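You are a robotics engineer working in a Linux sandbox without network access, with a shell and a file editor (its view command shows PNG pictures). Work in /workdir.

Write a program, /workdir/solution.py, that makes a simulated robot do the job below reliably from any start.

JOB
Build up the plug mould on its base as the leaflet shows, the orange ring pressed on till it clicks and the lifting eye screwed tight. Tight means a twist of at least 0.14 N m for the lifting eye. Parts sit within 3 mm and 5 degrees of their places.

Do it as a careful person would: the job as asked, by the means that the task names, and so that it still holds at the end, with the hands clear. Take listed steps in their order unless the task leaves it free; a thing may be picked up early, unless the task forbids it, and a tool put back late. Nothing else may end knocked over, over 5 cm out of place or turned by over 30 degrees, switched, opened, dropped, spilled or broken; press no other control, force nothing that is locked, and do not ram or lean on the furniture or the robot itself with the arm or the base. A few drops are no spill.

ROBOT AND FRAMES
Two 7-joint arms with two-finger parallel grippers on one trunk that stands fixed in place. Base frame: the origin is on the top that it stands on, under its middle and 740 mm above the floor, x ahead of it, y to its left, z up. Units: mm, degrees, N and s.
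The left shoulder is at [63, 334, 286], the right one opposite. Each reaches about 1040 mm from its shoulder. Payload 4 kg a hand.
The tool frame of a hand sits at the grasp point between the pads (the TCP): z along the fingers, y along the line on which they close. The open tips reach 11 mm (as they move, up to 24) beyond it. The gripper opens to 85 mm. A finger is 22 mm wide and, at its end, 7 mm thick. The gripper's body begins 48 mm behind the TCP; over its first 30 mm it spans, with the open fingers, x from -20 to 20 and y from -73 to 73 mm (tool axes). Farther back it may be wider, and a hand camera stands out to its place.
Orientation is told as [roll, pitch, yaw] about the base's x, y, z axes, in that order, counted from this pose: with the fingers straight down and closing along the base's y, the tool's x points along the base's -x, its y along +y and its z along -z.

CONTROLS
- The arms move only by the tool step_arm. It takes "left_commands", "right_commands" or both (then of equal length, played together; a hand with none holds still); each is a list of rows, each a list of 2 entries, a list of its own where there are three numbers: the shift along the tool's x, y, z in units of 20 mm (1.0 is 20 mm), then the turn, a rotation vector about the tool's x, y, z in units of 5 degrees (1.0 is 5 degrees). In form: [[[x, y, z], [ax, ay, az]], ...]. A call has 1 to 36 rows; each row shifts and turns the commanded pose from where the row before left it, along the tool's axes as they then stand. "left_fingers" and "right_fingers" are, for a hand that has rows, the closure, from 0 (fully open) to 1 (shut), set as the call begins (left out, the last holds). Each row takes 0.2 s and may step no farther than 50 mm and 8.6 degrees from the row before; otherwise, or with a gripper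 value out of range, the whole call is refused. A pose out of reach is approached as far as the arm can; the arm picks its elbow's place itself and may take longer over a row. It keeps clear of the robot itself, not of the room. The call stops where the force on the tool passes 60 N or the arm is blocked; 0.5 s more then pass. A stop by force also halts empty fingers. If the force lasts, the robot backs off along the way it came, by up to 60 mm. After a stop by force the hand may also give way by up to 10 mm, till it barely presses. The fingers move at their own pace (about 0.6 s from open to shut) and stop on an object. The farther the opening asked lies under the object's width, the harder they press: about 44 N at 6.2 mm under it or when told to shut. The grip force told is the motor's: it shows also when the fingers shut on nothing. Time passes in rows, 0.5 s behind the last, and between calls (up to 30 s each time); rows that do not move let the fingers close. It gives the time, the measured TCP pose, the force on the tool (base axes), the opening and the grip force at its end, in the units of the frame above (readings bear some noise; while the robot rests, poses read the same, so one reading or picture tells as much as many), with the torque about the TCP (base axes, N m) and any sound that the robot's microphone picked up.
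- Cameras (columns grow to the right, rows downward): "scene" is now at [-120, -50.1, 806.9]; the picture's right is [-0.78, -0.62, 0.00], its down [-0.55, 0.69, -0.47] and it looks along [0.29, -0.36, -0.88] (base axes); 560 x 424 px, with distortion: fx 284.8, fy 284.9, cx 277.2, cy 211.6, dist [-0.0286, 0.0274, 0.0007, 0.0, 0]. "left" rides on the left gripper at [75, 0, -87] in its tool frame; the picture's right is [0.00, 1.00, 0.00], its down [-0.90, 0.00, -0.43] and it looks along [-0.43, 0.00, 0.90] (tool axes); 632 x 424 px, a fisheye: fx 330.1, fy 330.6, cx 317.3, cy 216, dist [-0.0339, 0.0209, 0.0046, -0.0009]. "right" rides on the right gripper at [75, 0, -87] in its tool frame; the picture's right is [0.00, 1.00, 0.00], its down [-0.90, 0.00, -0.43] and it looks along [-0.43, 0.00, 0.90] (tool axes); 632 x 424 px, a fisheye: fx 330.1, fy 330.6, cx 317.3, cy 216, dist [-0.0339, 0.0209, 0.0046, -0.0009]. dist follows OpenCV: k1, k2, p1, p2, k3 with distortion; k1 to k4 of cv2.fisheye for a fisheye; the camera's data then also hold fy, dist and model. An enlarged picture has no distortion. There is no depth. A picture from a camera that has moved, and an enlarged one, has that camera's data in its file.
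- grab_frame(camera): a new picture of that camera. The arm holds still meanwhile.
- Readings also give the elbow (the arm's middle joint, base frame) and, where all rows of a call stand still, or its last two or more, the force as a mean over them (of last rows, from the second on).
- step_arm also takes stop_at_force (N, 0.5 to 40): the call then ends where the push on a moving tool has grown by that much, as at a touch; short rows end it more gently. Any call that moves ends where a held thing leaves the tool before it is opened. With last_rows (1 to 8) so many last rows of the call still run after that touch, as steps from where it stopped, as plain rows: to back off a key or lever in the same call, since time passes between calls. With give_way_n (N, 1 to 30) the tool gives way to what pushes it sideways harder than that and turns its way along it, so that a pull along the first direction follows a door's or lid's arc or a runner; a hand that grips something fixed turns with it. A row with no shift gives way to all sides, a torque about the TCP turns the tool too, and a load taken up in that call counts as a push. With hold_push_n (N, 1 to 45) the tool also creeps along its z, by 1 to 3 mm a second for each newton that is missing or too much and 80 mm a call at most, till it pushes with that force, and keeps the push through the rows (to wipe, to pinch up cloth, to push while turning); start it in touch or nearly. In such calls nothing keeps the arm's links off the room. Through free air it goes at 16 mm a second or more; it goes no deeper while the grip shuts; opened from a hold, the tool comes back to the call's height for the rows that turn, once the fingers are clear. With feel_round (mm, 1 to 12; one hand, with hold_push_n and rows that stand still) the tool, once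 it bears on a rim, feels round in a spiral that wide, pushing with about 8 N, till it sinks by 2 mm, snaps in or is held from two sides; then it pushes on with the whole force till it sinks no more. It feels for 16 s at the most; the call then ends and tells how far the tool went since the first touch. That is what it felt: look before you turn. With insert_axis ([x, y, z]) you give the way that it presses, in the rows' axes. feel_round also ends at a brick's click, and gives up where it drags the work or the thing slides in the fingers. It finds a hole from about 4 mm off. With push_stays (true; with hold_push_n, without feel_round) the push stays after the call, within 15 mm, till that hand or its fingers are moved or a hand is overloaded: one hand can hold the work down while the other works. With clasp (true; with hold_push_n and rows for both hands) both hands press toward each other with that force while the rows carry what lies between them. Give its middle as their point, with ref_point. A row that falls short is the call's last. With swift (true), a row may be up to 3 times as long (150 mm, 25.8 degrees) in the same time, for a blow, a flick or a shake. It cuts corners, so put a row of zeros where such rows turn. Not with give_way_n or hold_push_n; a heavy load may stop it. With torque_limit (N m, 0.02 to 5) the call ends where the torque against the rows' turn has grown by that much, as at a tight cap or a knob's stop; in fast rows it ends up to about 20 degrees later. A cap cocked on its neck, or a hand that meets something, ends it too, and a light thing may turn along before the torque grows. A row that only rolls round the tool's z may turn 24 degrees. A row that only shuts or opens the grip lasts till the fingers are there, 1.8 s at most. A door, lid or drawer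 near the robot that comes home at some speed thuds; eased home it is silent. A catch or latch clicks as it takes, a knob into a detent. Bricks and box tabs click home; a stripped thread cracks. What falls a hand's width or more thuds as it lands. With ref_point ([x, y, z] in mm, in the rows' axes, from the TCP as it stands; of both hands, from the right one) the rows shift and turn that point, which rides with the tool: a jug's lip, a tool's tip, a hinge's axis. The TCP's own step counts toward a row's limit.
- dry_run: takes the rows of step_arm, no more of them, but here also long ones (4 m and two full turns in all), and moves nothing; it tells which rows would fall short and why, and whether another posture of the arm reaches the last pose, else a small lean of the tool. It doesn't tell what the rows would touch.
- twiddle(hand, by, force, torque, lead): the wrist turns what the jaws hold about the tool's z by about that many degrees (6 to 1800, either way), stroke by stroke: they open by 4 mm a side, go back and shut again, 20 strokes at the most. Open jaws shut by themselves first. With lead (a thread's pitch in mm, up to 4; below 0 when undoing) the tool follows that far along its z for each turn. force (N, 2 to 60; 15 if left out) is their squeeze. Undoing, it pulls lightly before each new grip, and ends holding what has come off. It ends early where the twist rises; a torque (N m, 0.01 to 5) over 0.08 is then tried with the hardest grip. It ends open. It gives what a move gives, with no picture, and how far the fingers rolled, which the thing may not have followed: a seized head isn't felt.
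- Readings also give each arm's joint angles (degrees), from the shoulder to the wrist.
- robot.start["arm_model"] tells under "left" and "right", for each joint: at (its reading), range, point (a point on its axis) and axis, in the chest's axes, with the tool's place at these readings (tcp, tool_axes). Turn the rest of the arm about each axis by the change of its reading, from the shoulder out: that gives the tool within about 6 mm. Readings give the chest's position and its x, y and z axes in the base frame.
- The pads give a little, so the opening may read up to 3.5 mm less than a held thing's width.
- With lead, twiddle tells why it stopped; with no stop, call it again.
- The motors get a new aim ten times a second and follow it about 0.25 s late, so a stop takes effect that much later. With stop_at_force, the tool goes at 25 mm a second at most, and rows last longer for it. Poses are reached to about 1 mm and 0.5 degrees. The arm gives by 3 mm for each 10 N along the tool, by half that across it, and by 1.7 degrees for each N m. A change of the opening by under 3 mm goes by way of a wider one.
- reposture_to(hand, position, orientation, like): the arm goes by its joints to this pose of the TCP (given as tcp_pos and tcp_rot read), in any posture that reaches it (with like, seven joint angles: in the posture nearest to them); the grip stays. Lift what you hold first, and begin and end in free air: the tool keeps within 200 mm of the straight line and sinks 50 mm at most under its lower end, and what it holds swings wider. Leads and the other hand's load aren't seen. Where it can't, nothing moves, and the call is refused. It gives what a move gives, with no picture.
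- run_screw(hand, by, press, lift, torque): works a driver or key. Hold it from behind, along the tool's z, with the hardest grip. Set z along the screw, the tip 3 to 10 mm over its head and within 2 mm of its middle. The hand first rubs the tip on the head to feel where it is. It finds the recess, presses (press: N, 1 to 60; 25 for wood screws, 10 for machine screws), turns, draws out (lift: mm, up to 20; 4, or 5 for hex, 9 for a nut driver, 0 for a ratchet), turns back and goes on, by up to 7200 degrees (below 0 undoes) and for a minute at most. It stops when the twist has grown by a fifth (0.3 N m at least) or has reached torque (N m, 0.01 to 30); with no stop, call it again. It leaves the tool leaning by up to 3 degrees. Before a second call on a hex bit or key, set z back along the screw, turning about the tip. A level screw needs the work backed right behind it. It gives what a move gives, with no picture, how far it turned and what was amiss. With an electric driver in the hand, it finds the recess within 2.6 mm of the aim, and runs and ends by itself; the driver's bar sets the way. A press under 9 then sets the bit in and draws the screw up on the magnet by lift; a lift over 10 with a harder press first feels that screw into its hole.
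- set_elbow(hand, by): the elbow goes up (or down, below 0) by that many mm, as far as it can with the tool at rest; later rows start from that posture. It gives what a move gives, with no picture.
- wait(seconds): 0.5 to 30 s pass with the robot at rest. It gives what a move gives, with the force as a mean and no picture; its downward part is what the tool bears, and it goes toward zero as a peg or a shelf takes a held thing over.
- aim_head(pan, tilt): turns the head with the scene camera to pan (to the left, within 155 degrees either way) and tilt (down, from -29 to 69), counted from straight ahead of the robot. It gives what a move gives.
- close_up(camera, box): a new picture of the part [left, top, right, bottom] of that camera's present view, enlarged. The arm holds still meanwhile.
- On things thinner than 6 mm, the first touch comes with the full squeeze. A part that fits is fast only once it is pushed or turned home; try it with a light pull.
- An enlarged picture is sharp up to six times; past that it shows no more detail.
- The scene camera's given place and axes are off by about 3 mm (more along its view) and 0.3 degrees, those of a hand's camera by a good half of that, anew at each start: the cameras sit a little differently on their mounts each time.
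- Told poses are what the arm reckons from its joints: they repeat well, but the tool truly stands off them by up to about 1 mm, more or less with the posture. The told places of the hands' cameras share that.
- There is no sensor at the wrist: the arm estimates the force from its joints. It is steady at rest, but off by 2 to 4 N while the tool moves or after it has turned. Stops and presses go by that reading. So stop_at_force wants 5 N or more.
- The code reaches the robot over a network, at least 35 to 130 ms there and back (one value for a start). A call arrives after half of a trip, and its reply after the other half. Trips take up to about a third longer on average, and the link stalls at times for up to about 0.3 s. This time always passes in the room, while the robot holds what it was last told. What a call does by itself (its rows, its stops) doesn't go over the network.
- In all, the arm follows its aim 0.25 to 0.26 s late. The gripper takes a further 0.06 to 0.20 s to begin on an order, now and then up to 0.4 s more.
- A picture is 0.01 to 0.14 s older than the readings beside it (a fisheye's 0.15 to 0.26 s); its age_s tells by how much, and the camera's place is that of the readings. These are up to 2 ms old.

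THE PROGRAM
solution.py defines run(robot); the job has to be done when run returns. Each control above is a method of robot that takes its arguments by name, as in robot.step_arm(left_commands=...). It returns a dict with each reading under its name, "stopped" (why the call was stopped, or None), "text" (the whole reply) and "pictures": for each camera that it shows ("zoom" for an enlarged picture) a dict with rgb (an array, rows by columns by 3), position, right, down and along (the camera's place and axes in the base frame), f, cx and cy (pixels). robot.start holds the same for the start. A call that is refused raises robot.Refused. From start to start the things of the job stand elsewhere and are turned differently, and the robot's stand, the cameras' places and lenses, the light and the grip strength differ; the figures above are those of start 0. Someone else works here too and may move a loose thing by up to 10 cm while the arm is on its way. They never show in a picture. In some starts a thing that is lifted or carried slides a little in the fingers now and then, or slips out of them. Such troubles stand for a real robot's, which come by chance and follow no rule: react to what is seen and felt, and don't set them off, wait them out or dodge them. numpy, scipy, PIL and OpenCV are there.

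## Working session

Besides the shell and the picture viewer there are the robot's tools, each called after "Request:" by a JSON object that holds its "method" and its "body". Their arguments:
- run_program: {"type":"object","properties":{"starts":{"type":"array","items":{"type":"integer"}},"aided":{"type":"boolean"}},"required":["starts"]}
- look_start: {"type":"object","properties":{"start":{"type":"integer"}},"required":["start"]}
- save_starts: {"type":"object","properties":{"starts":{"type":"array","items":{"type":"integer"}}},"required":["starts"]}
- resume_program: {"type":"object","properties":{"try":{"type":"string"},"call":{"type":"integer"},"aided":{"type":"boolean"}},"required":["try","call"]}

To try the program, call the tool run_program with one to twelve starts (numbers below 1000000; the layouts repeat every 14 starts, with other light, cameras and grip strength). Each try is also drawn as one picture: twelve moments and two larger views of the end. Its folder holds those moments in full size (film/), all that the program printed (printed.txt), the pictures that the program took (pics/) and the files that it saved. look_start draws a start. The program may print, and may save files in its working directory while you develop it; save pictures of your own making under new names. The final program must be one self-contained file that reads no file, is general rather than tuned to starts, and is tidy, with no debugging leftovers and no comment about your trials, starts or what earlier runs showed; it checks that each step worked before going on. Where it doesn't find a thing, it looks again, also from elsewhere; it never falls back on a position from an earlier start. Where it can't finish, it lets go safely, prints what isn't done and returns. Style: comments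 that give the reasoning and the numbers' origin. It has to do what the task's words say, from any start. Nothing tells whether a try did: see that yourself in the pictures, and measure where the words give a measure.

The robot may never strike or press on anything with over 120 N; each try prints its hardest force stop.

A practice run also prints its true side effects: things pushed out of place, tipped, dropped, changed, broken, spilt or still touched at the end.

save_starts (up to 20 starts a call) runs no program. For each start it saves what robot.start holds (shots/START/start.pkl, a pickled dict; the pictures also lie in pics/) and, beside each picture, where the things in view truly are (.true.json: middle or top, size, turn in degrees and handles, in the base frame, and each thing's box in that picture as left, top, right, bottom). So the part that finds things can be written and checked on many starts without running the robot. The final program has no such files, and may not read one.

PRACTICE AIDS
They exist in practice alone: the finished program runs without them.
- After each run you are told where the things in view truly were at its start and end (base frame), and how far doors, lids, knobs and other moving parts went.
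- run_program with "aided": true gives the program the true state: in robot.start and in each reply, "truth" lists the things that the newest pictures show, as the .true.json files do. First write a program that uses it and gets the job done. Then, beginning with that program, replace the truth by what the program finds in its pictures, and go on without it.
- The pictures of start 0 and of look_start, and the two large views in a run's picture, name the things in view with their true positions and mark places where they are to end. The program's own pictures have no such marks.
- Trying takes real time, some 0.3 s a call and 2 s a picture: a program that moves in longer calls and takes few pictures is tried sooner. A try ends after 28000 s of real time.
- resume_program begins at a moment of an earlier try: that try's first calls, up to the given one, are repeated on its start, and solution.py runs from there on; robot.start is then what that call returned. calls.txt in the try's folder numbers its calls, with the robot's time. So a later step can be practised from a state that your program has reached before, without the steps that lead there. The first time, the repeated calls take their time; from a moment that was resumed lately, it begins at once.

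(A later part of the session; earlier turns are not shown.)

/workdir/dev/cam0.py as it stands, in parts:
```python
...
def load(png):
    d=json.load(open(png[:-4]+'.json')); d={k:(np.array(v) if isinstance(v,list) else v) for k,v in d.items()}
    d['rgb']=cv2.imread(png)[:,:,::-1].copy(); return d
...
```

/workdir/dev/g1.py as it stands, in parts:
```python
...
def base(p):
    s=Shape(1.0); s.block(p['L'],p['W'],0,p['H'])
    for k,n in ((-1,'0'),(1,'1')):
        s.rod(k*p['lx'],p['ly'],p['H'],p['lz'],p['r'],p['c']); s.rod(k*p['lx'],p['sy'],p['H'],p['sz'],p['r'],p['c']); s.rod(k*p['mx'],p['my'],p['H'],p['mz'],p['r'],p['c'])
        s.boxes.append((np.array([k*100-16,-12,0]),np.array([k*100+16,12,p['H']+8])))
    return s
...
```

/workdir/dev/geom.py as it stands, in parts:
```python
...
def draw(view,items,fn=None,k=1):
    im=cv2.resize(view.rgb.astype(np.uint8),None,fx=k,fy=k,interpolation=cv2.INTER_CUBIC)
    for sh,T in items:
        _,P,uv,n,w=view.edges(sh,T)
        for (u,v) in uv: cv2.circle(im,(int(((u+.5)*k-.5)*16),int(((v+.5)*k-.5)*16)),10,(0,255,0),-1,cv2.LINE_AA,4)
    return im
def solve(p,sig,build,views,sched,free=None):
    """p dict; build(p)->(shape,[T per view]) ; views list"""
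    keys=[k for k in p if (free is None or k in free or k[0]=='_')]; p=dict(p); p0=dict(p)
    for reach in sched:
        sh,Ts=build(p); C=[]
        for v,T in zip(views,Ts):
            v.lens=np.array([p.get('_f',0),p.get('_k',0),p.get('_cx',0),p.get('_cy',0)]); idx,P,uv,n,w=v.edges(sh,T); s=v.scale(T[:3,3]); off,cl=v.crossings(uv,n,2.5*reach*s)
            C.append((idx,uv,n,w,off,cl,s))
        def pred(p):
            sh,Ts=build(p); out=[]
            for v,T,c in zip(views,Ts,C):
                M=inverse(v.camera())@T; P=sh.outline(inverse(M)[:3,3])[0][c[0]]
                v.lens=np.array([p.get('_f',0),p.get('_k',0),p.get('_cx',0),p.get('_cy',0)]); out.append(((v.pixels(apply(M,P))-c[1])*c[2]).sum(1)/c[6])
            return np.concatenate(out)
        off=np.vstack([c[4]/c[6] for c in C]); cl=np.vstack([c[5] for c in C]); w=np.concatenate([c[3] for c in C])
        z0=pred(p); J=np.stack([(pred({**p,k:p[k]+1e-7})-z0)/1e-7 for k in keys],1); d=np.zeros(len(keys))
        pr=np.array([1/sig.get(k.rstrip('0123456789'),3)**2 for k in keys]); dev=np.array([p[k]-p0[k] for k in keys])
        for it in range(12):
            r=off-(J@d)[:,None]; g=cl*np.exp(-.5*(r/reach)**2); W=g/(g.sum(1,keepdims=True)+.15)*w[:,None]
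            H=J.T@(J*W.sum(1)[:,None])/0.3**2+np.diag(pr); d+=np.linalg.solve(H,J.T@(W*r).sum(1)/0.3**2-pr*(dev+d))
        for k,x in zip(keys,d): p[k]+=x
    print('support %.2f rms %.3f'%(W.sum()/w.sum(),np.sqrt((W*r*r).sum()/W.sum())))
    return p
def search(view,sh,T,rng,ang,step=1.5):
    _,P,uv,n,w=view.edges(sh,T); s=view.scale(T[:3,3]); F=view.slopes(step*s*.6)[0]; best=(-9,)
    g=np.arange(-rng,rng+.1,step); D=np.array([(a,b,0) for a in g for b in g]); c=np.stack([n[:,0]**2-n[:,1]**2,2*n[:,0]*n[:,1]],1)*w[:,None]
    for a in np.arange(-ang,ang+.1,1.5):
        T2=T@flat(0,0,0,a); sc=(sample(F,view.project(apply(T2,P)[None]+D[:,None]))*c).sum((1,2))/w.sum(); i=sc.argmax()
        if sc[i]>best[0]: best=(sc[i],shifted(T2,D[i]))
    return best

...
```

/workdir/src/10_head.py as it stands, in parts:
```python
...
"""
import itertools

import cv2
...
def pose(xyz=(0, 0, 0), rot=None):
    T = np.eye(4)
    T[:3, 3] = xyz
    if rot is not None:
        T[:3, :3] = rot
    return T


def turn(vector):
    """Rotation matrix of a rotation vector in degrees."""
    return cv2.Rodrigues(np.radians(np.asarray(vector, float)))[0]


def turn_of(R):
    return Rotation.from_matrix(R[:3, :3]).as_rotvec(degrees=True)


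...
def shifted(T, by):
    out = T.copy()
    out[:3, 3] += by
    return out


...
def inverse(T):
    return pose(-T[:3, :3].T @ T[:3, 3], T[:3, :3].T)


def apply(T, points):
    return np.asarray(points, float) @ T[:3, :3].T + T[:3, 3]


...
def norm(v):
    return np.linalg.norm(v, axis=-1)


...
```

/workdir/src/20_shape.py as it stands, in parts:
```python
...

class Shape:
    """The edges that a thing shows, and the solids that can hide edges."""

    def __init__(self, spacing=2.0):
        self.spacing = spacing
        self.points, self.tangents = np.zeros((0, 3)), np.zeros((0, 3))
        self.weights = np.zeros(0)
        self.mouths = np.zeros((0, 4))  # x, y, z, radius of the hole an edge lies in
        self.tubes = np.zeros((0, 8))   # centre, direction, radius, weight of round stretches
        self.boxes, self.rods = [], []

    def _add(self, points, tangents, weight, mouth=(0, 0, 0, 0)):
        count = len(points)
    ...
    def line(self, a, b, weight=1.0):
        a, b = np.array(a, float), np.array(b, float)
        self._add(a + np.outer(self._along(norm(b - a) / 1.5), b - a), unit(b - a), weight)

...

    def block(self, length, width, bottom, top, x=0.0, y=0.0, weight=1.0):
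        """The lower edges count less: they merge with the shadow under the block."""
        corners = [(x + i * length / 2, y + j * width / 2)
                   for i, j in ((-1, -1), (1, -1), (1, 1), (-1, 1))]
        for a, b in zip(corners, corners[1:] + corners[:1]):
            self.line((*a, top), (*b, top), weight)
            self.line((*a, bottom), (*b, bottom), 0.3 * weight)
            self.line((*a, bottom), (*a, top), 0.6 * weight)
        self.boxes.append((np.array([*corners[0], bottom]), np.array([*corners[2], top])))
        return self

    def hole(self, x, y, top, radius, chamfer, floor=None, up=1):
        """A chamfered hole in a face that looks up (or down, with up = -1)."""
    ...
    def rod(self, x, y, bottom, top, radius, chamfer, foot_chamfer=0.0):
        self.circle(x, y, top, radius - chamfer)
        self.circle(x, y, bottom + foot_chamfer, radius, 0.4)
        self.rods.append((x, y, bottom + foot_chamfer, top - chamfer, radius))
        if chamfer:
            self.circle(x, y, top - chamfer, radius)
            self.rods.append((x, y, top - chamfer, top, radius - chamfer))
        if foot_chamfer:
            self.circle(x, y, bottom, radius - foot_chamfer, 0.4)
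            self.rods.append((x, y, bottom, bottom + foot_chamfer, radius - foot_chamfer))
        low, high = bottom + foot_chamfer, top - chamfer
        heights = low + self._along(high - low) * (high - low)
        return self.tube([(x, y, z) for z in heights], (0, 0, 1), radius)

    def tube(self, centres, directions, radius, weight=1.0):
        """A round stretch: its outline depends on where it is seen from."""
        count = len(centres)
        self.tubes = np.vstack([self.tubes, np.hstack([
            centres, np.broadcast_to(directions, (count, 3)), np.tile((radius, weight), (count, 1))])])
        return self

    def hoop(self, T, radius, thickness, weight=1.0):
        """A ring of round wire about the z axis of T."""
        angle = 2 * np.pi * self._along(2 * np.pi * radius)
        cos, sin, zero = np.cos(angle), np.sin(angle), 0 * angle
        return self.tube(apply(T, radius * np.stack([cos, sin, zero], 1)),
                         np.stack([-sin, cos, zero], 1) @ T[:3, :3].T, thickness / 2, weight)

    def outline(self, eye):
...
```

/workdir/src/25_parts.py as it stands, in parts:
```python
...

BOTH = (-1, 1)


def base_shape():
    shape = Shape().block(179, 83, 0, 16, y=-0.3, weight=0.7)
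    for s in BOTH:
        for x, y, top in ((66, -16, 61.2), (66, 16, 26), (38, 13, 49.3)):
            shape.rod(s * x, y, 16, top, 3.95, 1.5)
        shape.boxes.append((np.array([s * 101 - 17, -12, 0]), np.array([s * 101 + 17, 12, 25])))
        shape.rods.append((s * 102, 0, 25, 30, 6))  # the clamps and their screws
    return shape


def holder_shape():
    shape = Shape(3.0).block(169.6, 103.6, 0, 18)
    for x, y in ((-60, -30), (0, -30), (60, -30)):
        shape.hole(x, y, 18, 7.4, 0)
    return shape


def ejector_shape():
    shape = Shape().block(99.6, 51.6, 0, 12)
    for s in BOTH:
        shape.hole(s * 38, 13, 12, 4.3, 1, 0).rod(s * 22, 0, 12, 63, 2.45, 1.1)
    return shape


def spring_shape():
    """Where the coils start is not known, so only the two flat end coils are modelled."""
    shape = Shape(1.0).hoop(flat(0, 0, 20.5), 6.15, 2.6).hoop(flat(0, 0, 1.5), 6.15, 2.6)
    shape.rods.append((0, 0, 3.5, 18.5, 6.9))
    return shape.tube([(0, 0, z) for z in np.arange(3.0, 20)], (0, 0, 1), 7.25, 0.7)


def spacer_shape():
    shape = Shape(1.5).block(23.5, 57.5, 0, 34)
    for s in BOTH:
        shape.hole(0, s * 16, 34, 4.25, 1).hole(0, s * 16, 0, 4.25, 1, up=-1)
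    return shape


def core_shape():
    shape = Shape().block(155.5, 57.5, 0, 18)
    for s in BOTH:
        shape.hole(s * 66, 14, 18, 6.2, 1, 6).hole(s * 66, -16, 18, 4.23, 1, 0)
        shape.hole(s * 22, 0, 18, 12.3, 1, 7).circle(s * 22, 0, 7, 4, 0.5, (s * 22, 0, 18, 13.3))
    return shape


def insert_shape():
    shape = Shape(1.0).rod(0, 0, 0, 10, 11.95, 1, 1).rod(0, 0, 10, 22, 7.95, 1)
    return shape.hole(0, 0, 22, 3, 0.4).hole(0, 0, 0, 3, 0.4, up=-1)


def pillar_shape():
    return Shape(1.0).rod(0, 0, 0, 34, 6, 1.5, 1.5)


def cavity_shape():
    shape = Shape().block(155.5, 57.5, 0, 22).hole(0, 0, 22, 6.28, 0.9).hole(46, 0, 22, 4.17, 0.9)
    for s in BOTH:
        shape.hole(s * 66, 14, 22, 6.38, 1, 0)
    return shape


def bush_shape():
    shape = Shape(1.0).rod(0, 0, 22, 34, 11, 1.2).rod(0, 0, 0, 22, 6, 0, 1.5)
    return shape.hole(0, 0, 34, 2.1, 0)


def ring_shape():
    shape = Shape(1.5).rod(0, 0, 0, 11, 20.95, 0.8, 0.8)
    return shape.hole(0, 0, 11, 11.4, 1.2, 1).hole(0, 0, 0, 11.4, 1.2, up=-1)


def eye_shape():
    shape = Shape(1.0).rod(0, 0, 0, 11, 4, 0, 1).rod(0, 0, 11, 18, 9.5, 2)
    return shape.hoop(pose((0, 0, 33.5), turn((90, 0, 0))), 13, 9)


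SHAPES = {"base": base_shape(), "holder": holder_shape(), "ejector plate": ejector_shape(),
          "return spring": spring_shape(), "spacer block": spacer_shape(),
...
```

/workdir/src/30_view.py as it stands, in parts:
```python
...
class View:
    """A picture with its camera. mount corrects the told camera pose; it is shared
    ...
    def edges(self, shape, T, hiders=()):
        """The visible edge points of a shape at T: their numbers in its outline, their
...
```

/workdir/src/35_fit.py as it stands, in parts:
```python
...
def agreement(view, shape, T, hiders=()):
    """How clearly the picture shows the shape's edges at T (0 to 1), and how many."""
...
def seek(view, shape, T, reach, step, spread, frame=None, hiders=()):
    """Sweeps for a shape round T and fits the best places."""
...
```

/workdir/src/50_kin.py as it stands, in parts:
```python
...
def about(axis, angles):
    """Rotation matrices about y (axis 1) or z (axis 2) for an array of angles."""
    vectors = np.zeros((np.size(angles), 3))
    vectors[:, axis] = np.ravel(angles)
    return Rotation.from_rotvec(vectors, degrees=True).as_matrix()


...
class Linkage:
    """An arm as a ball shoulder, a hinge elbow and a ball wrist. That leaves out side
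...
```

View /workdir/pics/recall.png

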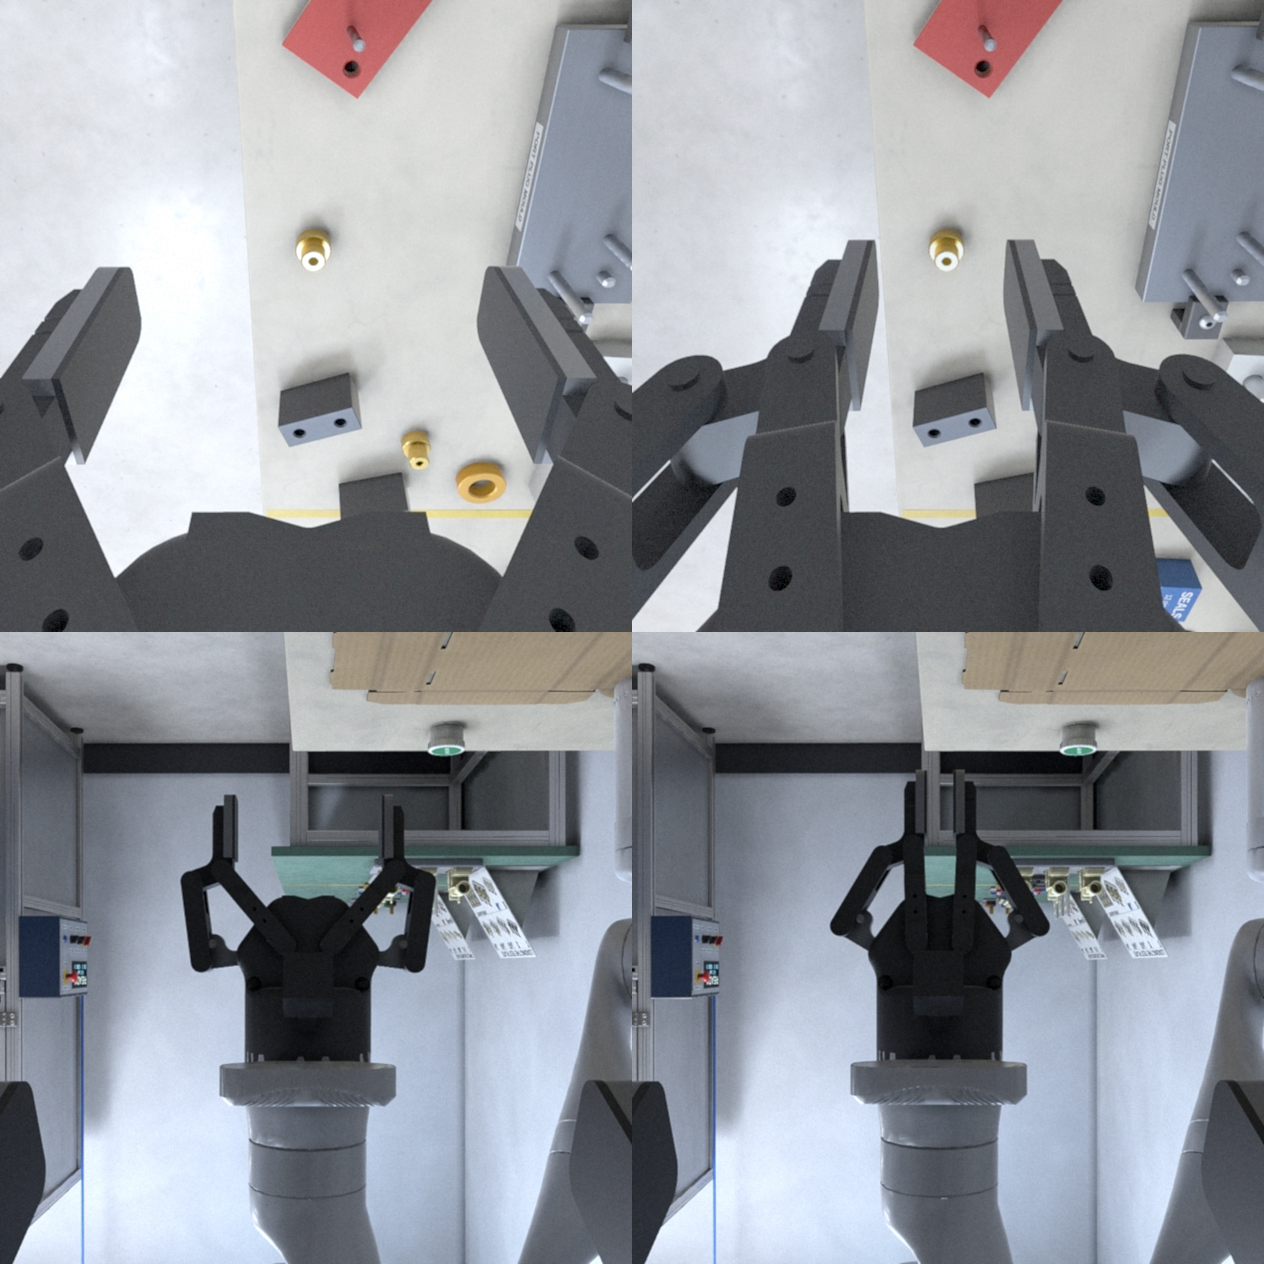

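```bash
cd /workdir; cat > dev/g3.py <<'E'
exec(open('/workdir/dev/geom.py').read()); exec(open('/workdir/src/35_fit.py').read())
NOM=pose([75,0,-87],np.linalg.svd(NOM[:3,:3])[0]@np.linalg.svd(NOM[:3,:3])[2])
def jaws(p):
    sh=Shape(0.7)
    for s in (-1,1):
        g=p['g']; t=p['tip']; o=g+p['th']; h=p['heel']; a=p['toe']
        sh.line((11,s*(o+a*(t-5)/20),t-5),(11,s*(o+a*(t-13)/20),t-13))
        sh.line((11,s*(p['gb']+a*(t-5)/20),t-5),(11,s*(p['gb']+a*(h+1)/20),h+1),.5)
        sh.line((-11,s*(g+a*(t-6)/20),t-6),(-11,s*(g+a*(h+4)/20),h+4))
        sh.line((10.2,s*(g+1),p['tz']),(10.2,s*(o-1),p['tz']),2)
        sh.line((-6,s*(g+a*t/20),t),(6,s*(g+a*t/20),t))
        sh.line((11,s*(g+1),h),(11,s*(o-1),h),.5)
        sh.line((p['px'],s*12,p['pz']),(p['px'],s*18,p['pz']),2)
        sh.line((p['px'],s*1,p['pv']),(p['px'],s*8,p['pw']),1)
    return sh
pics=[]
for i in range(14):
    s=pickle.load(open(f'shots/{i}/start.pkl','rb'))
    for h in ('left','right'): pics.append(s['pictures'][h])
log=pickle.load(open('runs/009_start1/log.pkl','rb')); pics.append(log[4][1])
views=[View(p) for p in pics]
for v in views: v.told=NOM
p=dict(g=42.6,gb=42.6,th=7,tip=10.5,tz=8.3,heel=-27,toe=0,px=17.5,pz=-49,pv=-51.5,pw=-49.5)
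if __name__=='__main__':
    ims=[]
    for i in (0,1,28):
        v=views[i]; k=2 if i<28 else 1
        im=draw(v,[(jaws(p),np.eye(4))],k=k); im=(255*(im/255.)**.6).astype(np.uint8)
        ims.append(im[-400:] if i<28 else np.hstack([im[-400:],im[-400:]*0]))
    cv2.imwrite('pics/recall.png',np.vstack(ims)[:,:,::-1])
E
python3 dev/g3.py; python3 - <<'E'
import pickle,numpy as np
for i in range(14):
    s=pickle.load(open(f'/workdir/shots/{i}/start.pkl','rb')); print(i,np.round(s['arm_model']['right']['point'][0],0),s['chest position'],s['right_finger_gap'],s['left_finger_gap'],s['pictures']['right']['f'])
print(s['arm_model']['right'].keys())
E
```

```text
0 [  60. -330. -128.] [-0.1, -0.0, 285.7] 85.3 85.3 330.1
1 [  60. -330. -128.] [-0.1, 0.0, 286.0] 85.2 85.2 330.1
2 [  60. -330. -128.] [-0.1, 0.0, 285.9] 85.0 85.0 330.1
3 [  60. -330. -128.] [-0.1, -0.0, 285.9] 85.2 85.2 330.1
4 [  60. -330. -128.] [0.1, -0.0, 285.9] 85.3 85.3 330.1
5 [  60. -330. -128.] [0.0, -0.0, 285.8] 85.2 85.2 330.1
6 [  60. -330. -128.] [0.1, 0.0, 285.8] 85.3 85.3 330.1
7 [  60. -330. -128.] [-0.0, 0.0, 285.9] 85.1 85.1 330.1
8 [  60. -330. -128.] [-0.0, 0.1, 285.9] 85.0 85.0 330.1
9 [  60. -330. -128.] [-0.0, -0.0, 285.6] 85.0 85.0 330.1
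10 [  60. -330. -128.] [-0.1, -0.1, 285.7] 85.1 85.1 330.1
11 [  60. -330. -128.] [-0.1, 0.1, 285.9] 85.2 85.2 330.1
12 [  60. -330. -128.] [-0.1, 0.0, 285.9] 85.3 85.3 330.1
13 [  60. -330. -128.] [-0.0, 0.1, 285.8] 85.1 85.1 330.1
dict_keys(['at', 'range', 'point', 'axis', 'slides', 'tcp', 'tool_axes'])
```

View /workdir/pics/recall.png

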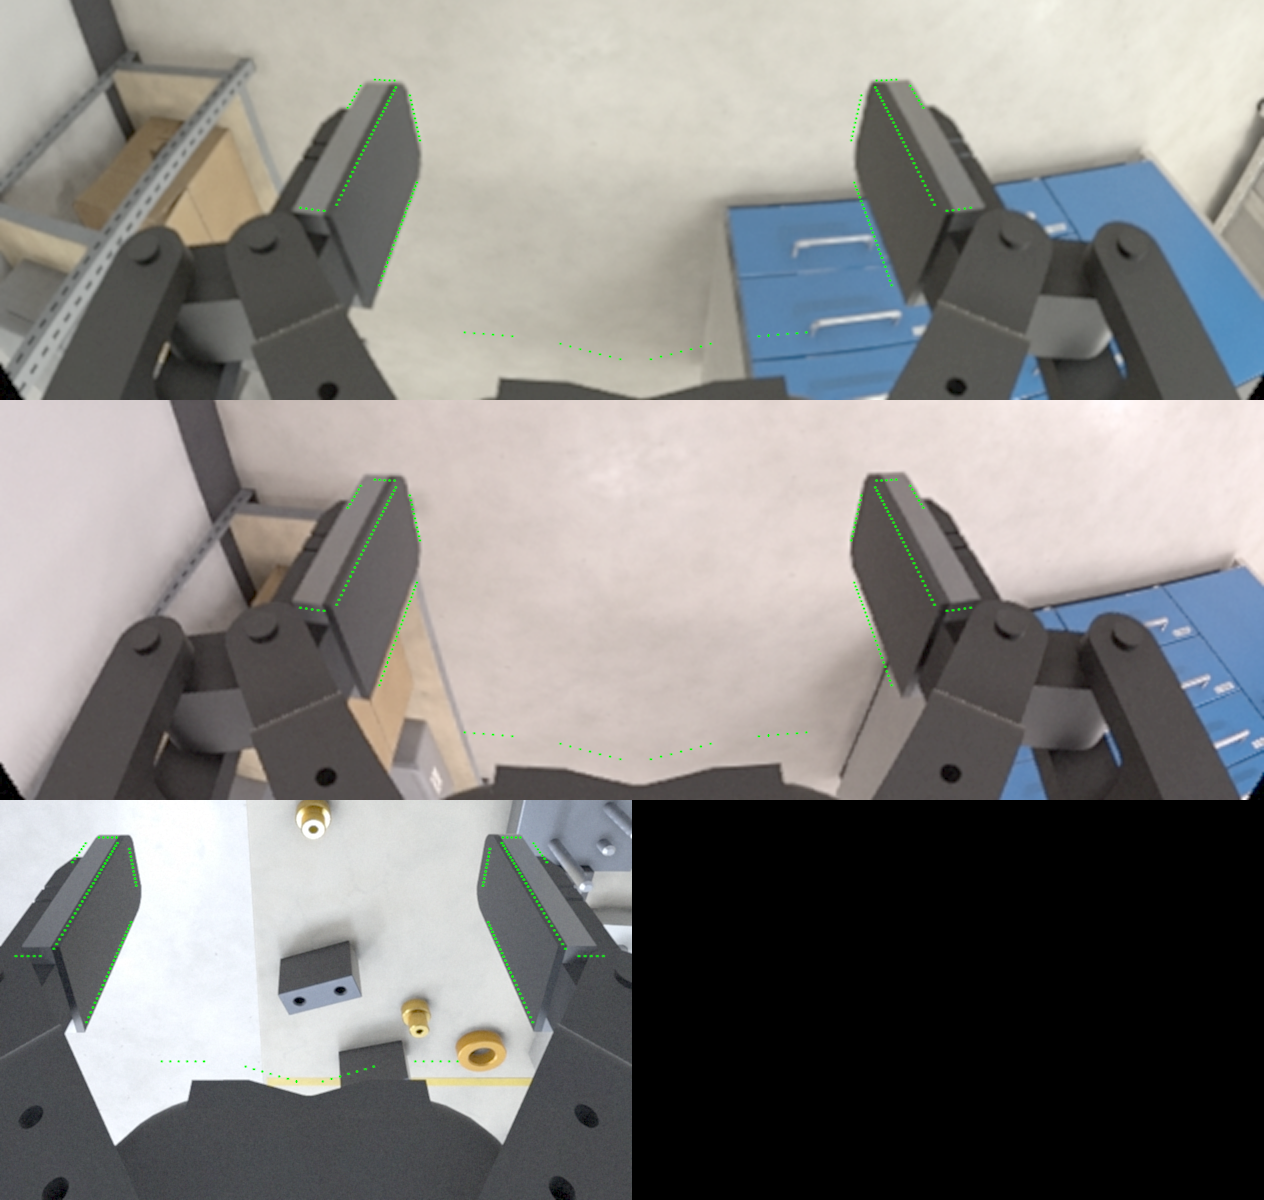

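```bash
cd /workdir; cat > dev/g4.py <<'E'
__name__='x'; exec(open('/workdir/dev/g3.py').read())
def jaws(p):
    sh=Shape(0.7)
    for s in (-1,1):
        g=p['g']; t=p['tip']; o=g+p['th']; h=p['heel']
        sh.line((11,s*o,5.5),(11,s*o,0.5))
        sh.line((11,s*p['gb'],5),(11,s*p['gb'],-24),.5)
        sh.line((-11,s*(g+p['toe']),4),(-11,s*g,-23))
        sh.line((10.2,s*44.5,p['tz']),(10.2,s*48.5,p['tz']),2)
        sh.line((-5,s*42.6,t),(5,s*42.6,t))
        sh.line((11,s*45,h),(11,s*49,h),.5)
        sh.line((p['px'],s*11,p['pz']),(p['px'],s*17,p['pz']),2)
        sh.line((p['px'],s*1.5,p['pv']),(p['px'],s*8,p['pw']),1)
    return sh
p=dict(g=42.6,gb=44.4,th=7,tip=10.5,tz=8.3,heel=-27,toe=0,px=10,pz=-49,pv=-50.5,pw=-49.2)
sig=dict(g=.5,gb=1,th=.5,tip=1,tz=1,heel=1,toe=.3,px=.01,pz=2,pv=2,pw=2,mx=1,my=1,mz=1.7,ra=.3,rb=.3,rc=.3)
K=('mx','my','mz','ra','rb','rc')
for i,v in enumerate(views):
    T=seek(v,jaws(p),np.eye(4),(3,3,4,0,0,0),(1,1,1,1,1,1),(2,2,2,.3,.3,.3))[0]
    m=inverse(NOM)@inverse(T)@NOM
    for k,x in zip(K,[*m[:3,3],*turn_of(m)]): p[k+str(i)]=x
# priors about zero
import types
def build(p):
    return jaws(p),[NOM@inverse(pose([p[k+str(i)] for k in K[:3]],turn([p[k+str(i)] for k in K[3:]])))@inverse(NOM) for i in range(len(views))]
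src=open('/workdir/dev/geom.py').read()
src=src[src.index('def solve'):src.index('def search')].replace("p0=dict(p)","p0={k:(0 if k[-1].isdigit() else x) for k,x in p.items()}")
exec(src)
p=solve(p,sig,build,views,(1,.7,.5,.35,.3,.25,.25))
print({k:round(float(x),2) for k,x in p.items() if not k[-1].isdigit()})
M=np.array([[p[k+str(i)] for k in K] for i in range(len(views))]); print(M.round(2)); print(M.mean(0).round(2),M.std(0).round(2))
sh,Ts=build(p); print([round(agreement(v,sh,T)[0],2) for v,T in zip(views,Ts)])
ims=[]
for i in (0,1,28):
    v=views[i]; k=2 if i<28 else 1
    im=draw(v,[(sh,Ts[i])],k=k); im=(255*(im/255.)**.6).astype(np.uint8)
    ims.append(im[-340:] if i<28 else np.hstack([im[-400:],im[-400:]*0]))
cv2.imwrite('pics/recall.png',np.vstack(ims)[:,:,::-1])
E
time python3 dev/g4.py
```

```text
support 0.84 rms 0.074
{'g': 42.77, 'gb': 44.12, 'th': 6.35, 'tip': 10.83, 'tz': 8.79, 'heel': -26.28, 'toe': 0.04, 'px': 10.0, 'pz': -48.24, 'pv': -49.97, 'pw': -48.23}
[[-0.69 -0.04  2.26  0.15  0.15  0.16]
 [-0.18  0.59  1.3  -0.19  0.13  0.16]
 [ 0.66  0.05  0.28  0.23  0.09 -0.12]
 [ 0.26 -0.25 -2.82 -0.1   0.03  0.16]
 [-0.24 -0.77  0.18 -0.13 -0.01 -0.07]
 [-0.88 -0.05 -2.28 -0.14 -0.06 -0.06]
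 [ 1.45 -1.06 -0.76  0.18  0.18  0.04]
 [ 1.69 -0.03 -1.51 -0.07 -0.09 -0.12]
 [-0.32  1.44  2.79  0.06  0.2   0.02]
 [ 2.12 -1.84 -0.22 -0.01  0.06 -0.07]
 [-2.17  2.32 -0.78 -0.03 -0.07 -0.27]
 [-0.07 -1.31 -2.23 -0.04 -0.11  0.26]
 [-0.94  0.81  0.34  0.08  0.08  0.05]
 [-0.84  1.    2.8  -0.26  0.01 -0.02]
 [ 0.46  1.23 -1.76  0.22  0.08  0.  ]
 [-0.09 -1.32  0.11 -0.02  0.02 -0.08]
 [ 0.49  0.71  1.97 -0.08  0.28  0.07]
 [-0.33  0.13  1.16 -0.21 -0.09 -0.06]
 [ 0.28  0.29 -1.22  0.02  0.01  0.14]
 [ 0.47  0.4  -2.67 -0.36  0.1  -0.01]
 [ 0.58  2.35 -4.34  0.04  0.07 -0.03]
 [-0.53 -0.7   3.18 -0.17  0.01 -0.17]
 [ 0.06  1.45  3.16  0.04  0.17  0.17]
 [ 0.95  0.64  0.84 -0.21  0.21  0.16]
 [ 0.56 -0.84  3.39  0.13  0.13 -0.01]
 [-0.22 -0.37 -0.57  0.02 -0.04 -0.04]
 [ 0.48  0.54 -2.69  0.13  0.09  0.02]
 [ 0.64 -1.    2.19  0.11  0.09  0.  ]
 [ 0.04 -0.08 -2.93  0.04  0.07  0.08]]
[ 0.13  0.15 -0.03 -0.02  0.06  0.01] [0.84 1.03 2.14 0.15 0.1  0.12]
[np.float64(0.92), np.float64(0.93), np.float64(0.9), np.float64(0.9), np.float64(0.9), np.float64(0.92), np.float64(0.9), np.float64(0.87), np.float64(0.88), np.float64(0.88), np.float64(0.91), np.float64(0.9), np.float64(0.83), np.float64(0.82), np.float64(0.88), np.float64(0.88), np.float64(0.91), np.float64(0.89), np.float64(0.86), np.float64(0.84), np.float64(0.91), np.float64(0.89), np.float64(0.91), np.float64(0.92), np.float64(0.89), np.float64(0.89), np.float64(0.9), np.float64(0.87), np.float64(0.92)]
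real	0m14.813s
user	0m15.669s
sys	0m0.640s
```

View /workdir/pics/recall.png

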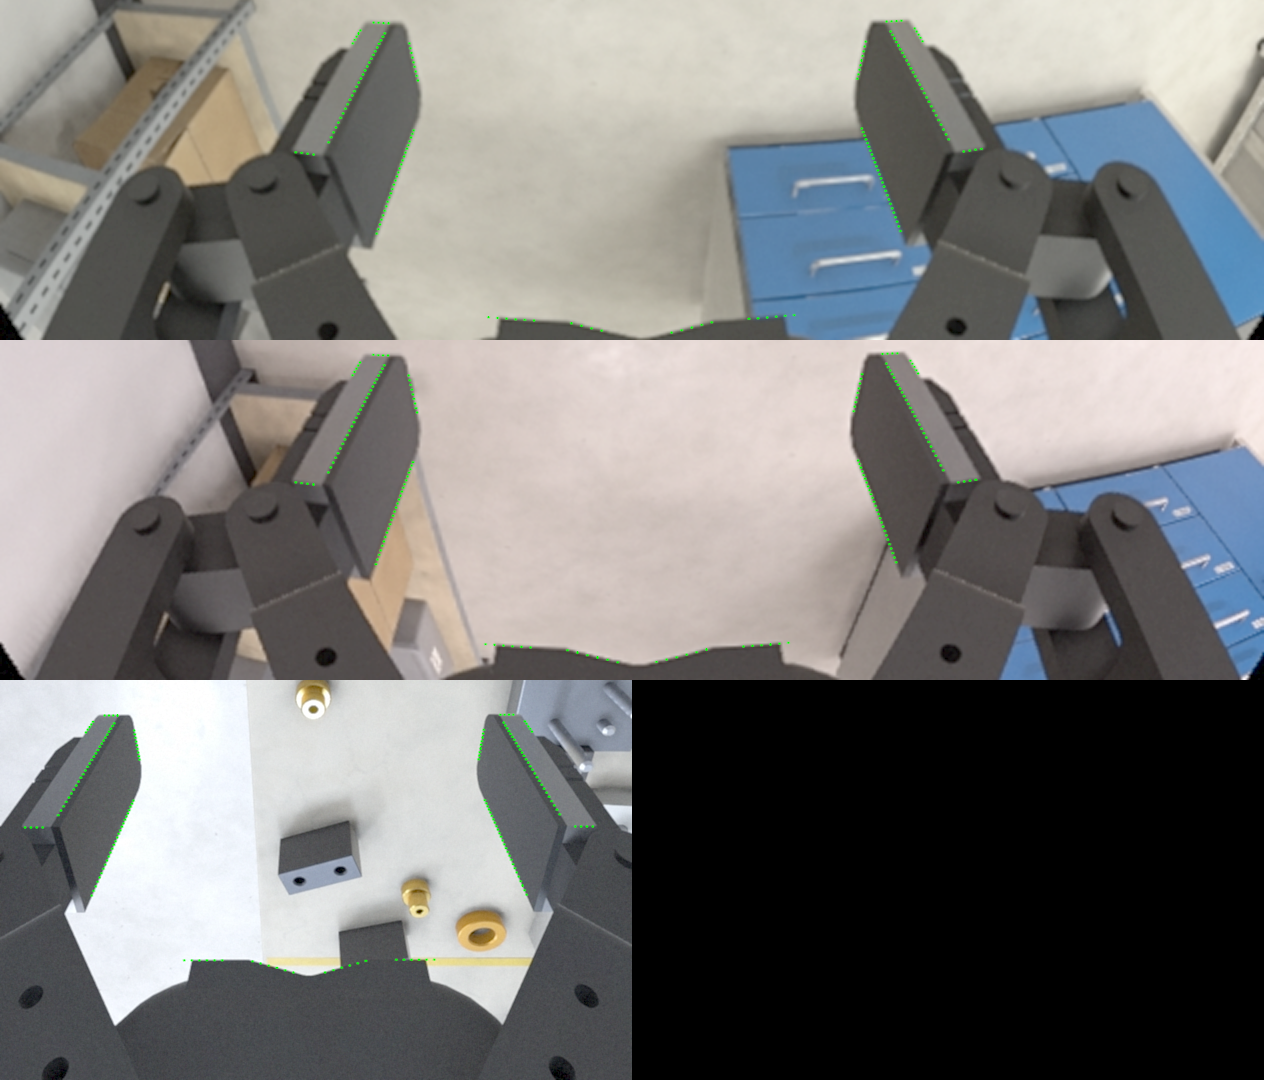

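```bash
cd /workdir; python3 - <<'E'
import re
p='src/20_shape.py'; s=open(p).read()
s=s.replace("""        self.boxes, self.rods = [], []
""","""        self.boxes, self.rods = [], []
        self.hulls = []                 # corner points of each convex piece
""")
s=s.replace("""    def block(self, length""","""    def box(self, low, high):
        \"\"\"A solid without edges.\"\"\"
        low, high = np.minimum(low, high).astype(float), np.maximum(low, high).astype(float)
        self.boxes.append((low, high))
        self.hulls.append(np.array(list(itertools.product(*zip(low, high)))))
        return self

    def post(self, x, y, bottom, top, radius):
        \"\"\"A round solid without edges.\"\"\"
        self.rods.append((x, y, bottom, top, radius))
        self.hulls.append(np.array([(x + radius * np.cos(a), y + radius * np.sin(a), z)
                                    for a in np.arange(16) * np.pi / 8 for z in (bottom, top)]))
        return self

    def block(self, length""")
s=s.replace("""        self.boxes.append((np.array([*corners[0], bottom]), np.array([*corners[2], top])))
        return self
""","""        return self.box((*corners[0], bottom), (*corners[2], top))
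""")
s=s.replace("self.rods.append((x, y, bottom + foot_chamfer, top - chamfer, radius))","self.post(x, y, bottom + foot_chamfer, top - chamfer, radius)")
s=s.replace("self.rods.append((x, y, top - chamfer, top, radius - chamfer))","self.post(x, y, top - chamfer, top, radius - chamfer)")
s=s.replace("self.rods.append((x, y, bottom, bottom + foot_chamfer, radius - foot_chamfer))","self.post(x, y, bottom, bottom + foot_chamfer, radius - foot_chamfer)")
s=s.replace("""        return self.tube(apply(T, radius * np.stack([cos, sin, zero], 1)),
                         np.stack([-sin, cos, zero], 1) @ T[:3, :3].T, thickness / 2, weight)
""","""        self.hulls.append(apply(T, [((radius + thickness / 2) * c, (radius + thickness / 2) * s,
                                     side * thickness / 2) for c, s in zip(cos, sin) for side in BOTH]))
        return self.tube(apply(T, radius * np.stack([cos, sin, zero], 1)),
                         np.stack([-sin, cos, zero], 1) @ T[:3, :3].T, thickness / 2, weight)

    def join(self, other, by):
        \"\"\"Takes in another shape, shifted.\"\"\"
        x, y, z = by
        self.points = np.vstack([self.points, other.points + by])
        self.tangents = np.vstack([self.tangents, other.tangents])
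        self.weights = np.append(self.weights, other.weights)
        self.mouths = np.vstack([self.mouths, other.mouths + (x, y, z, 0)])
        self.tubes = np.vstack([self.tubes, other.tubes + (x, y, z, 0, 0, 0, 0, 0)])
        self.boxes += [(low + by, high + by) for low, high in other.boxes]
        self.rods += [tuple(np.add(rod, (x, y, z, z, 0))) for rod in other.rods]
        self.hulls += [hull + by for hull in other.hulls]
        return self

    def corners(self, T):
        return apply(T, np.vstack(self.hulls))
""")
s=s.replace("class Shape:","BOTH = (-1, 1)\n\n\nclass Shape:")
open(p,'w').write(s)
p='src/25_parts.py'; s=open(p).read()
s=s.replace("BOTH = (-1, 1)\n\n\n","\n")
s=s.replace("""        shape.boxes.append((np.array([s * 101 - 17, -12, 0]), np.array([s * 101 + 17, 12, 25])))
        shape.rods.append((s * 102, 0, 25, 30, 6))  # the clamps and their screws
""","""        shape.box((s * 84, -12, 0), (s * 118, 12, 25)).post(s * 102, 0, 25, 30, 6)  # a clamp
""")
s=s.replace("shape.rods.append((0, 0, 3.5, 18.5, 6.9))","shape.post(0, 0, 3.5, 18.5, 6.9)")
s=s.replace("""        shape.hole(x, y, 18, 7.4, 0)
    return shape""","""        shape.hole(x, y, 18, 7.4, 0)
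    return shape.post(-60, 30, 18, 28, 3.5).post(0, 30, 18, 28, 3.5)  # the springs' pegs""")
s=s[:s.index("SHAPES = {")]+'''class Kind:
    """What is known of one kind of thing. period is the turn about its z axis after which
    it looks the same (0 if it is round). A grip is the yaw of the closing line from the
    y axis, the width there, and the heights that the fingertips may reach down to, best
    first. entry is how far above its place a part first touches what guides it."""

    def __init__(self, shape, period, hue=None, grips=(), entry=0.0):
        self.shape, self.period, self.hue, self.grips, self.entry = shape, period, hue, grips, entry
        self.height = shape.corners(np.eye(4))[:, 2].max()


KINDS = {
    "base": Kind(base_shape(), 360),
    "holder": Kind(holder_shape(), 360),
    "ejector plate": Kind(ejector_shape(), 360, "red", [(0, 52, (2, 3.5))], 33.5),
    "return spring": Kind(spring_shape(), 0, "green", [(0, 15, (5, 8, 11))], 21.5),
    "spacer block": Kind(spacer_shape(), 180, None, [(0, 58, (10, 15, 20)), (90, 24, (10, 15, 20))], 45),
    "core plate": Kind(core_shape(), 360, None, [(0, 58, (2.5, 5))], 29),
    "core insert": Kind(insert_shape(), 0, "yellow", [(0, 16, (12.5, 14))], 22),
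    "guide pillar": Kind(pillar_shape(), 0, None, [(0, 12, (16.5, 19, 22))], 12),
    "cavity plate": Kind(cavity_shape(), 360, "blue", [(0, 58, (3, 6))], 22),
    "sprue bush": Kind(bush_shape(), 0, None, [(0, 22, (23.5, 25))], 22),
    "locating ring": Kind(ring_shape(), 0, "yellow", [(0, 42, (2, 3.5))], 12),
    "lifting eye": Kind(eye_shape(), 180, None, [(0, 9, (24, 28)), (90, 35, (24, 28))], 11),
}

# The leaflet's order, with each part's place in the frame of the base.
LEAFLET = [("ejector plate", (0, 0, 16)),
           ("return spring", (-38, 13, 28)), ("return spring", (38, 13, 28)),
           ("spacer block", (-66, 0, 16)), ("spacer block", (66, 0, 16)),
           ("core plate", (0, 0, 50)),
           ("core insert", (-22, 0, 57)), ("core insert", (22, 0, 57)),
           ("guide pillar", (-66, 14, 56)), ("guide pillar", (66, 14, 56)),
           ("cavity plate", (0, 0, 68)), ("sprue bush", (0, 0, 68)),
           ("locating ring", (0, 0, 90)), ("lifting eye", (46, 0, 79))]

# Where the small parts stand in the holder, in its frame.
RACK = [("return spring", (-60, 30, 18)), ("return spring", (0, 30, 18)),
        ("lifting eye", (60, 30, 7)), ("guide pillar", (-60, -30, 4)),
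        ("guide pillar", (0, -30, 4)), ("sprue bush", (60, -30, 4))]


def surroundings():
    """Room that the arms keep out of, in the frame of the base: the leaflets that lean at
    the back of the bench, the wall, and the neighbours' things beyond the yellow tapes."""
    shape = Shape()
    for front, top in ((272, 90), (312, 180), (352, 270), (470, 2000)):
        shape.box((-1500, front, 0), (1500, 1500, top))
    return shape.box((-900, -220, 0), (-385, 272, 140)).box((400, -220, 0), (900, 272, 45))

'''
open(p,'w').write(s)
E
cat > src/40_hand.py <<'E'
# ---------------------------------------------------------------- the gripper

OPEN = 85.2  # the opening at closure 0

# The hand camera in the tool frame, as the task gives it.
CAMERA = pose((75, 0, -87), turn((0, -25.5, 0)) @ turn((0, 0, 90)))


def tip(gap):
    """How far the fingertips reach beyond the TCP: they swing on links 57 mm long."""
    return np.sqrt(57 ** 2 - (gap / 2 - 5) ** 2) - 31.9


def finger_shape(gap):
    """The two pads and their backs."""
    shape, end, side = Shape(), tip(gap), gap / 2
    for s in BOTH:
        shape.box((-11, s * side, end - 37.5), (11, s * (side + 7), end))
        shape.box((-7.5, s * (side + 7), end - 46), (7.5, s * (side + 13.5), end - 6.5))
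    return shape


def body_shape(gap):
    """The rest of the hand, as one hand's camera shows the other: knuckles, palm, motor
    housing, a box on its back and the camera module."""
    shape, end, side = Shape(), tip(gap), gap / 2
    for s in BOTH:
        shape.box((-14, s * side, -48), (14, s * (side + 32), end - 39))
        shape.box((-20, s * side, -50), (20, s * (side + 18), end - 47))
    shape.box((-20, -74, -95), (20, 74, -48)).box((-33, -38, -105), (33, 38, -72))
    shape.box((-42, -42, -200), (42, 42, -103)).box((-54, -15, -121), (-30, 15, -84))
    return shape.box((33, -45, -168), (79, 45, -138))


def skin(shape, spacing):
    """Points all over the faces of a shape's boxes."""
    points = []
    for low, high in shape.boxes:
        grid = np.array(list(itertools.product(*(
            np.linspace(a, b, int(np.ceil((b - a) / spacing)) + 1) for a, b in zip(low, high)))))
        points.append(grid[((grid == low) | (grid == high)).any(1)])
    return np.vstack(points)


@functools.lru_cache(maxsize=None)
def hand_points(gap):
    """Points on the fingers and on the body, too close for a pin to pass between them."""
    body = body_shape(gap).box((63, -13, -116), (98, 13, -84))  # with the camera itself
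    return skin(finger_shape(gap), 6), skin(body, 14)


def jaw_marks():
    """Edges of the open pads and of the palm that the hand's camera sees. Their places are
    the mean over 29 cameras; how they are shifted tells how one camera sits on its mount."""
    shape = Shape(0.7)
    for s in BOTH:
        shape.line((11, s * 49.12, 5.5), (11, s * 49.12, 0.5))
        shape.line((11, s * 44.12, 5), (11, s * 44.12, -24), 0.5)
        shape.line((-11, s * 42.81, 4), (-11, s * 42.77, -23))
        shape.line((10.2, s * 44.5, 8.79), (10.2, s * 48.5, 8.79), 2)
        shape.line((-5, s * 42.6, 10.83), (5, s * 42.6, 10.83))
        shape.line((11, s * 45, -26.28), (11, s * 49, -26.28), 0.5)
        shape.line((10, s * 10, -48.24), (10, s * 15, -48.24), 2)
        shape.line((10, s * 1.5, -49.97), (10, s * 8, -48.23))
    return shape


# ---------------------------------------------------------------- free room

class Ground:
    """The height of all that stands on the bench, on a 1 mm grid. It is kept three times,
    widened by what the fingers, the hand's body and the axis of an arm need at their sides."""

    CORNER, CELLS = np.array([-400, -1100]), np.array([1500, 1800])

    def __init__(self, solids):
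        height = np.zeros(self.CELLS, np.float32)
        pieces = [apply(T, hull) for shape, T in solids for hull in shape.hulls]
        for piece in sorted(pieces, key=lambda p: p[:, 2].max()):
            outline = cv2.convexHull(np.round(piece[:, :2] - self.CORNER).astype(np.int32)[:, ::-1].copy())
            cv2.fillConvexPoly(height, outline, float(piece[:, 2].max()))
        self.fingers = cv2.dilate(height, cv2.getStructuringElement(cv2.MORPH_ELLIPSE, (5, 5)))
        self.body = cv2.dilate(height, cv2.getStructuringElement(cv2.MORPH_ELLIPSE, (15, 15)))
        self.limbs = cv2.dilate(height, np.ones((101, 101), np.uint8))

    def above(self, layer, tools, points):
        """For each pose, how high the lowest of the points that ride with it is over a layer."""
        placed = (np.float32(tools[:, :3, :3]) @ np.float32(points).T) + np.float32(tools[:, :3, 3:])
        return self.over(layer, placed.transpose(0, 2, 1)).min(1)

    def over(self, layer, points):
        i, j = (np.clip(points[..., k] + (0.5 - self.CORNER[k]), 0, self.CELLS[k] - 1).astype(np.int32)
                for k in (0, 1))
        return points[..., 2] - layer[i, j]

    def room(self, tools, gap):
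        """How far each tool pose could sink before the fingers, and before the body, touch."""
        fingers, body = hand_points(round(gap))
        return self.above(self.fingers, tools, fingers), self.above(self.body, tools, body)

E
python3 - <<'E'
p='/workdir/src/50_kin.py'; s=open(p).read()
s=s.rstrip('\n')+'''

    def forward(self, joints):
        """Tool poses, elbows and wrists for rows of joint angles."""
        q, s = np.atleast_2d(joints).T, self.sign
        upper = about(2, -s * q[0]) @ about(1, q[1]) @ about(2, s * q[2])
        fore = upper @ about(1, q[3])
        tools = np.tile(np.eye(4), (q.shape[1], 1, 1))
        tools[:, :3, :3] = fore @ about(2, s * q[4]) @ about(1, q[5]) @ about(2, s * q[6] - 180)
        elbow = self.shoulder + self.upper * upper[:, :, 2]
        wrist = elbow + self.fore * fore[:, :, 2]
        tools[:, :3, 3] = wrist + self.hand * tools[:, :3, 2]
        return tools, elbow, wrist


def segment_distance(points, a, b):
    """Distances of points from the segments a to b; the arrays broadcast."""
    along = b - a
    share = np.clip(((points - a) * along).sum(-1) / (along * along).sum(-1), 0, 1)
    return norm(points - a - share[..., None] * along)


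def squeeze(margin, wanted):
    """The cost of a margin: 0 from the wanted size on, 1 at nothing, endless below."""
    return np.where(margin < 0, np.inf, np.maximum(1 - margin / wanted, 0) ** 2)

'''
open(p,'w').write(s)
p='/workdir/src/10_head.py'; s=open(p).read()
s=s.replace("import itertools\n","import functools\nimport itertools\n")
open(p,'w').write(s)
E
cat > /tmp/a.py <<'E'
import pickle,glob
for f in sorted(glob.glob('/workdir/src/[1-5]*.py')): exec(open(f).read())
print(CAMERA.round(4))
s=pickle.load(open('/workdir/shots/0/start.pkl','rb'))
for h in ('left','right'):
    L=Linkage(s['arm_model'][h],pose(s['chest position'])); t,e,w=L.forward(s[h+'_joint angles']); print(t.round(2),e,s[h+'_tcp_pos'],s[h+'_elbow'])
print([len(x) for x in hand_points(30)],tip(85.2),tip(12))
print({k:v.height for k,v in KINDS.items()})
E
python3 /tmp/a.py; grep -h -i "short" runs/00*/printed.txt | head -8 | cut -c1-600
```

```text
[[  0.      -0.9026  -0.4305  75.    ]
 [  1.       0.       0.       0.    ]
 [  0.      -0.4305   0.9026 -87.    ]
 [  0.       0.       0.       1.    ]]
[[[ -1.     0.    -0.   460.35]
  [  0.     1.    -0.    -3.4 ]
  [  0.    -0.    -1.   370.06]
  [  0.     0.     0.     1.  ]]] [[219.83036615 197.22325186 651.60657706]] [459.6, -3.8, 370.7] [222.9, 202.1, 652.1]
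[[[  -1.      0.      0.    411.26]
  [   0.      1.      0.   -462.5 ]
  [  -0.      0.     -1.    286.08]
  [   0.      0.      0.      1.  ]]] [[ 178.88406154 -269.37459256  684.80580436]] [424.0, -463.0, 282.5] [188.2, -275.0, 682.7]
[372, 918] 10.939701212776917 25.091227395100027
{'base': np.float64(61.2), 'holder': np.float64(28.0), 'ejector plate': np.float64(63.0), 'return spring': np.float64(21.8), 'spacer block': np.float64(34.0), 'core plate': np.float64(18.0), 'core insert': np.float64(22.0), 'guide pillar': np.float64(34.0), 'cavity plate': np.float64(22.0), 'sprue bush': np.float64(34.0), 'locating ring': np.float64(11.0), 'lifting eye': np.float64(51.0)}
right [222, -401, 40] {'text': 'right hand would fall short: row 2 (row 2: joint 4 at its end (1 is at the shoulder); short by 98.0 mm and 0.0 degrees; no clear posture reaches the last pose from here; it does with the tool turned by [0.0, 15.0, 0.0] degrees about the base axes)'} ['stopped', 'text', 'right hand would fall short', 'pictures']
right [222, -401, 40] {'text': 'right hand would fall short: row 2 (row 2: joint 4 at its end (1 is at the shoulder); short by 128.0 mm and 0.0 degrees; no clear posture reaches the last pose from here; it does with the tool turned by [-11.0, 10.0, -4.0] degrees about the base axes)'} ['stopped', 'text', 'right hand would fall short', 'pictures']
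right [222, -355, 125] {'text': 'right hand would fall short: row 2 (row 2: joint 4 at its end (1 is at the shoulder); short by 29.0 mm and 0.0 degrees; no clear posture reaches the last pose from here; it does with the tool turned by [-11.0, 11.0, 0.0] degrees about the base axes)'} ['stopped', 'text', 'right hand would fall short', 'pictures']
left [111, -237, 40] {'text': 'left hand would fall short: row 1, 2 (row 1: the arm would meet the other arm; short by 20.0 mm and 0.0 degrees; no clear posture reaches the last pose from here; it does with the tool turned by [-30.0, 0.0, 0.0] degrees about the base axes)'} ['stopped', 'text', 'left hand would fall short', 'pictures']
left [111, -237, 40] {'text': 'left hand would fall short: row 1, 2 (row 1: the arm would meet the other arm; short by 37.0 mm and 8.0 degrees; no clear posture reaches the last pose from here; it does with the tool turned by [-11.0, 11.0, 0.0] degrees about the base axes)'} ['stopped', 'text', 'left hand would fall short', 'pictures']
left [111, -237, 40] {'text': 'left hand would fall short: row 1, 2 (row 1: the arm would meet the other arm; short by 14.0 mm and 3.0 degrees; no clear posture reaches the last pose from here; it does with the tool turned by [0.0, 15.0, 0.0] degrees about the base axes)'} ['stopped', 'text', 'left hand would fall short', 'pictures']
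left [111, -237, 40] {'text': 'left hand would fall short: row 1, 2 (row 1: joint 6, 7 at its end (1 is at the shoulder); short by 157.0 mm and 68.0 degrees; no clear posture reaches the last pose from here; it does with the tool turned by [-30.0, 0.0, 0.0] degrees about the base axes)'} ['stopped', 'text', 'left hand would fall short', 'pictures']
```

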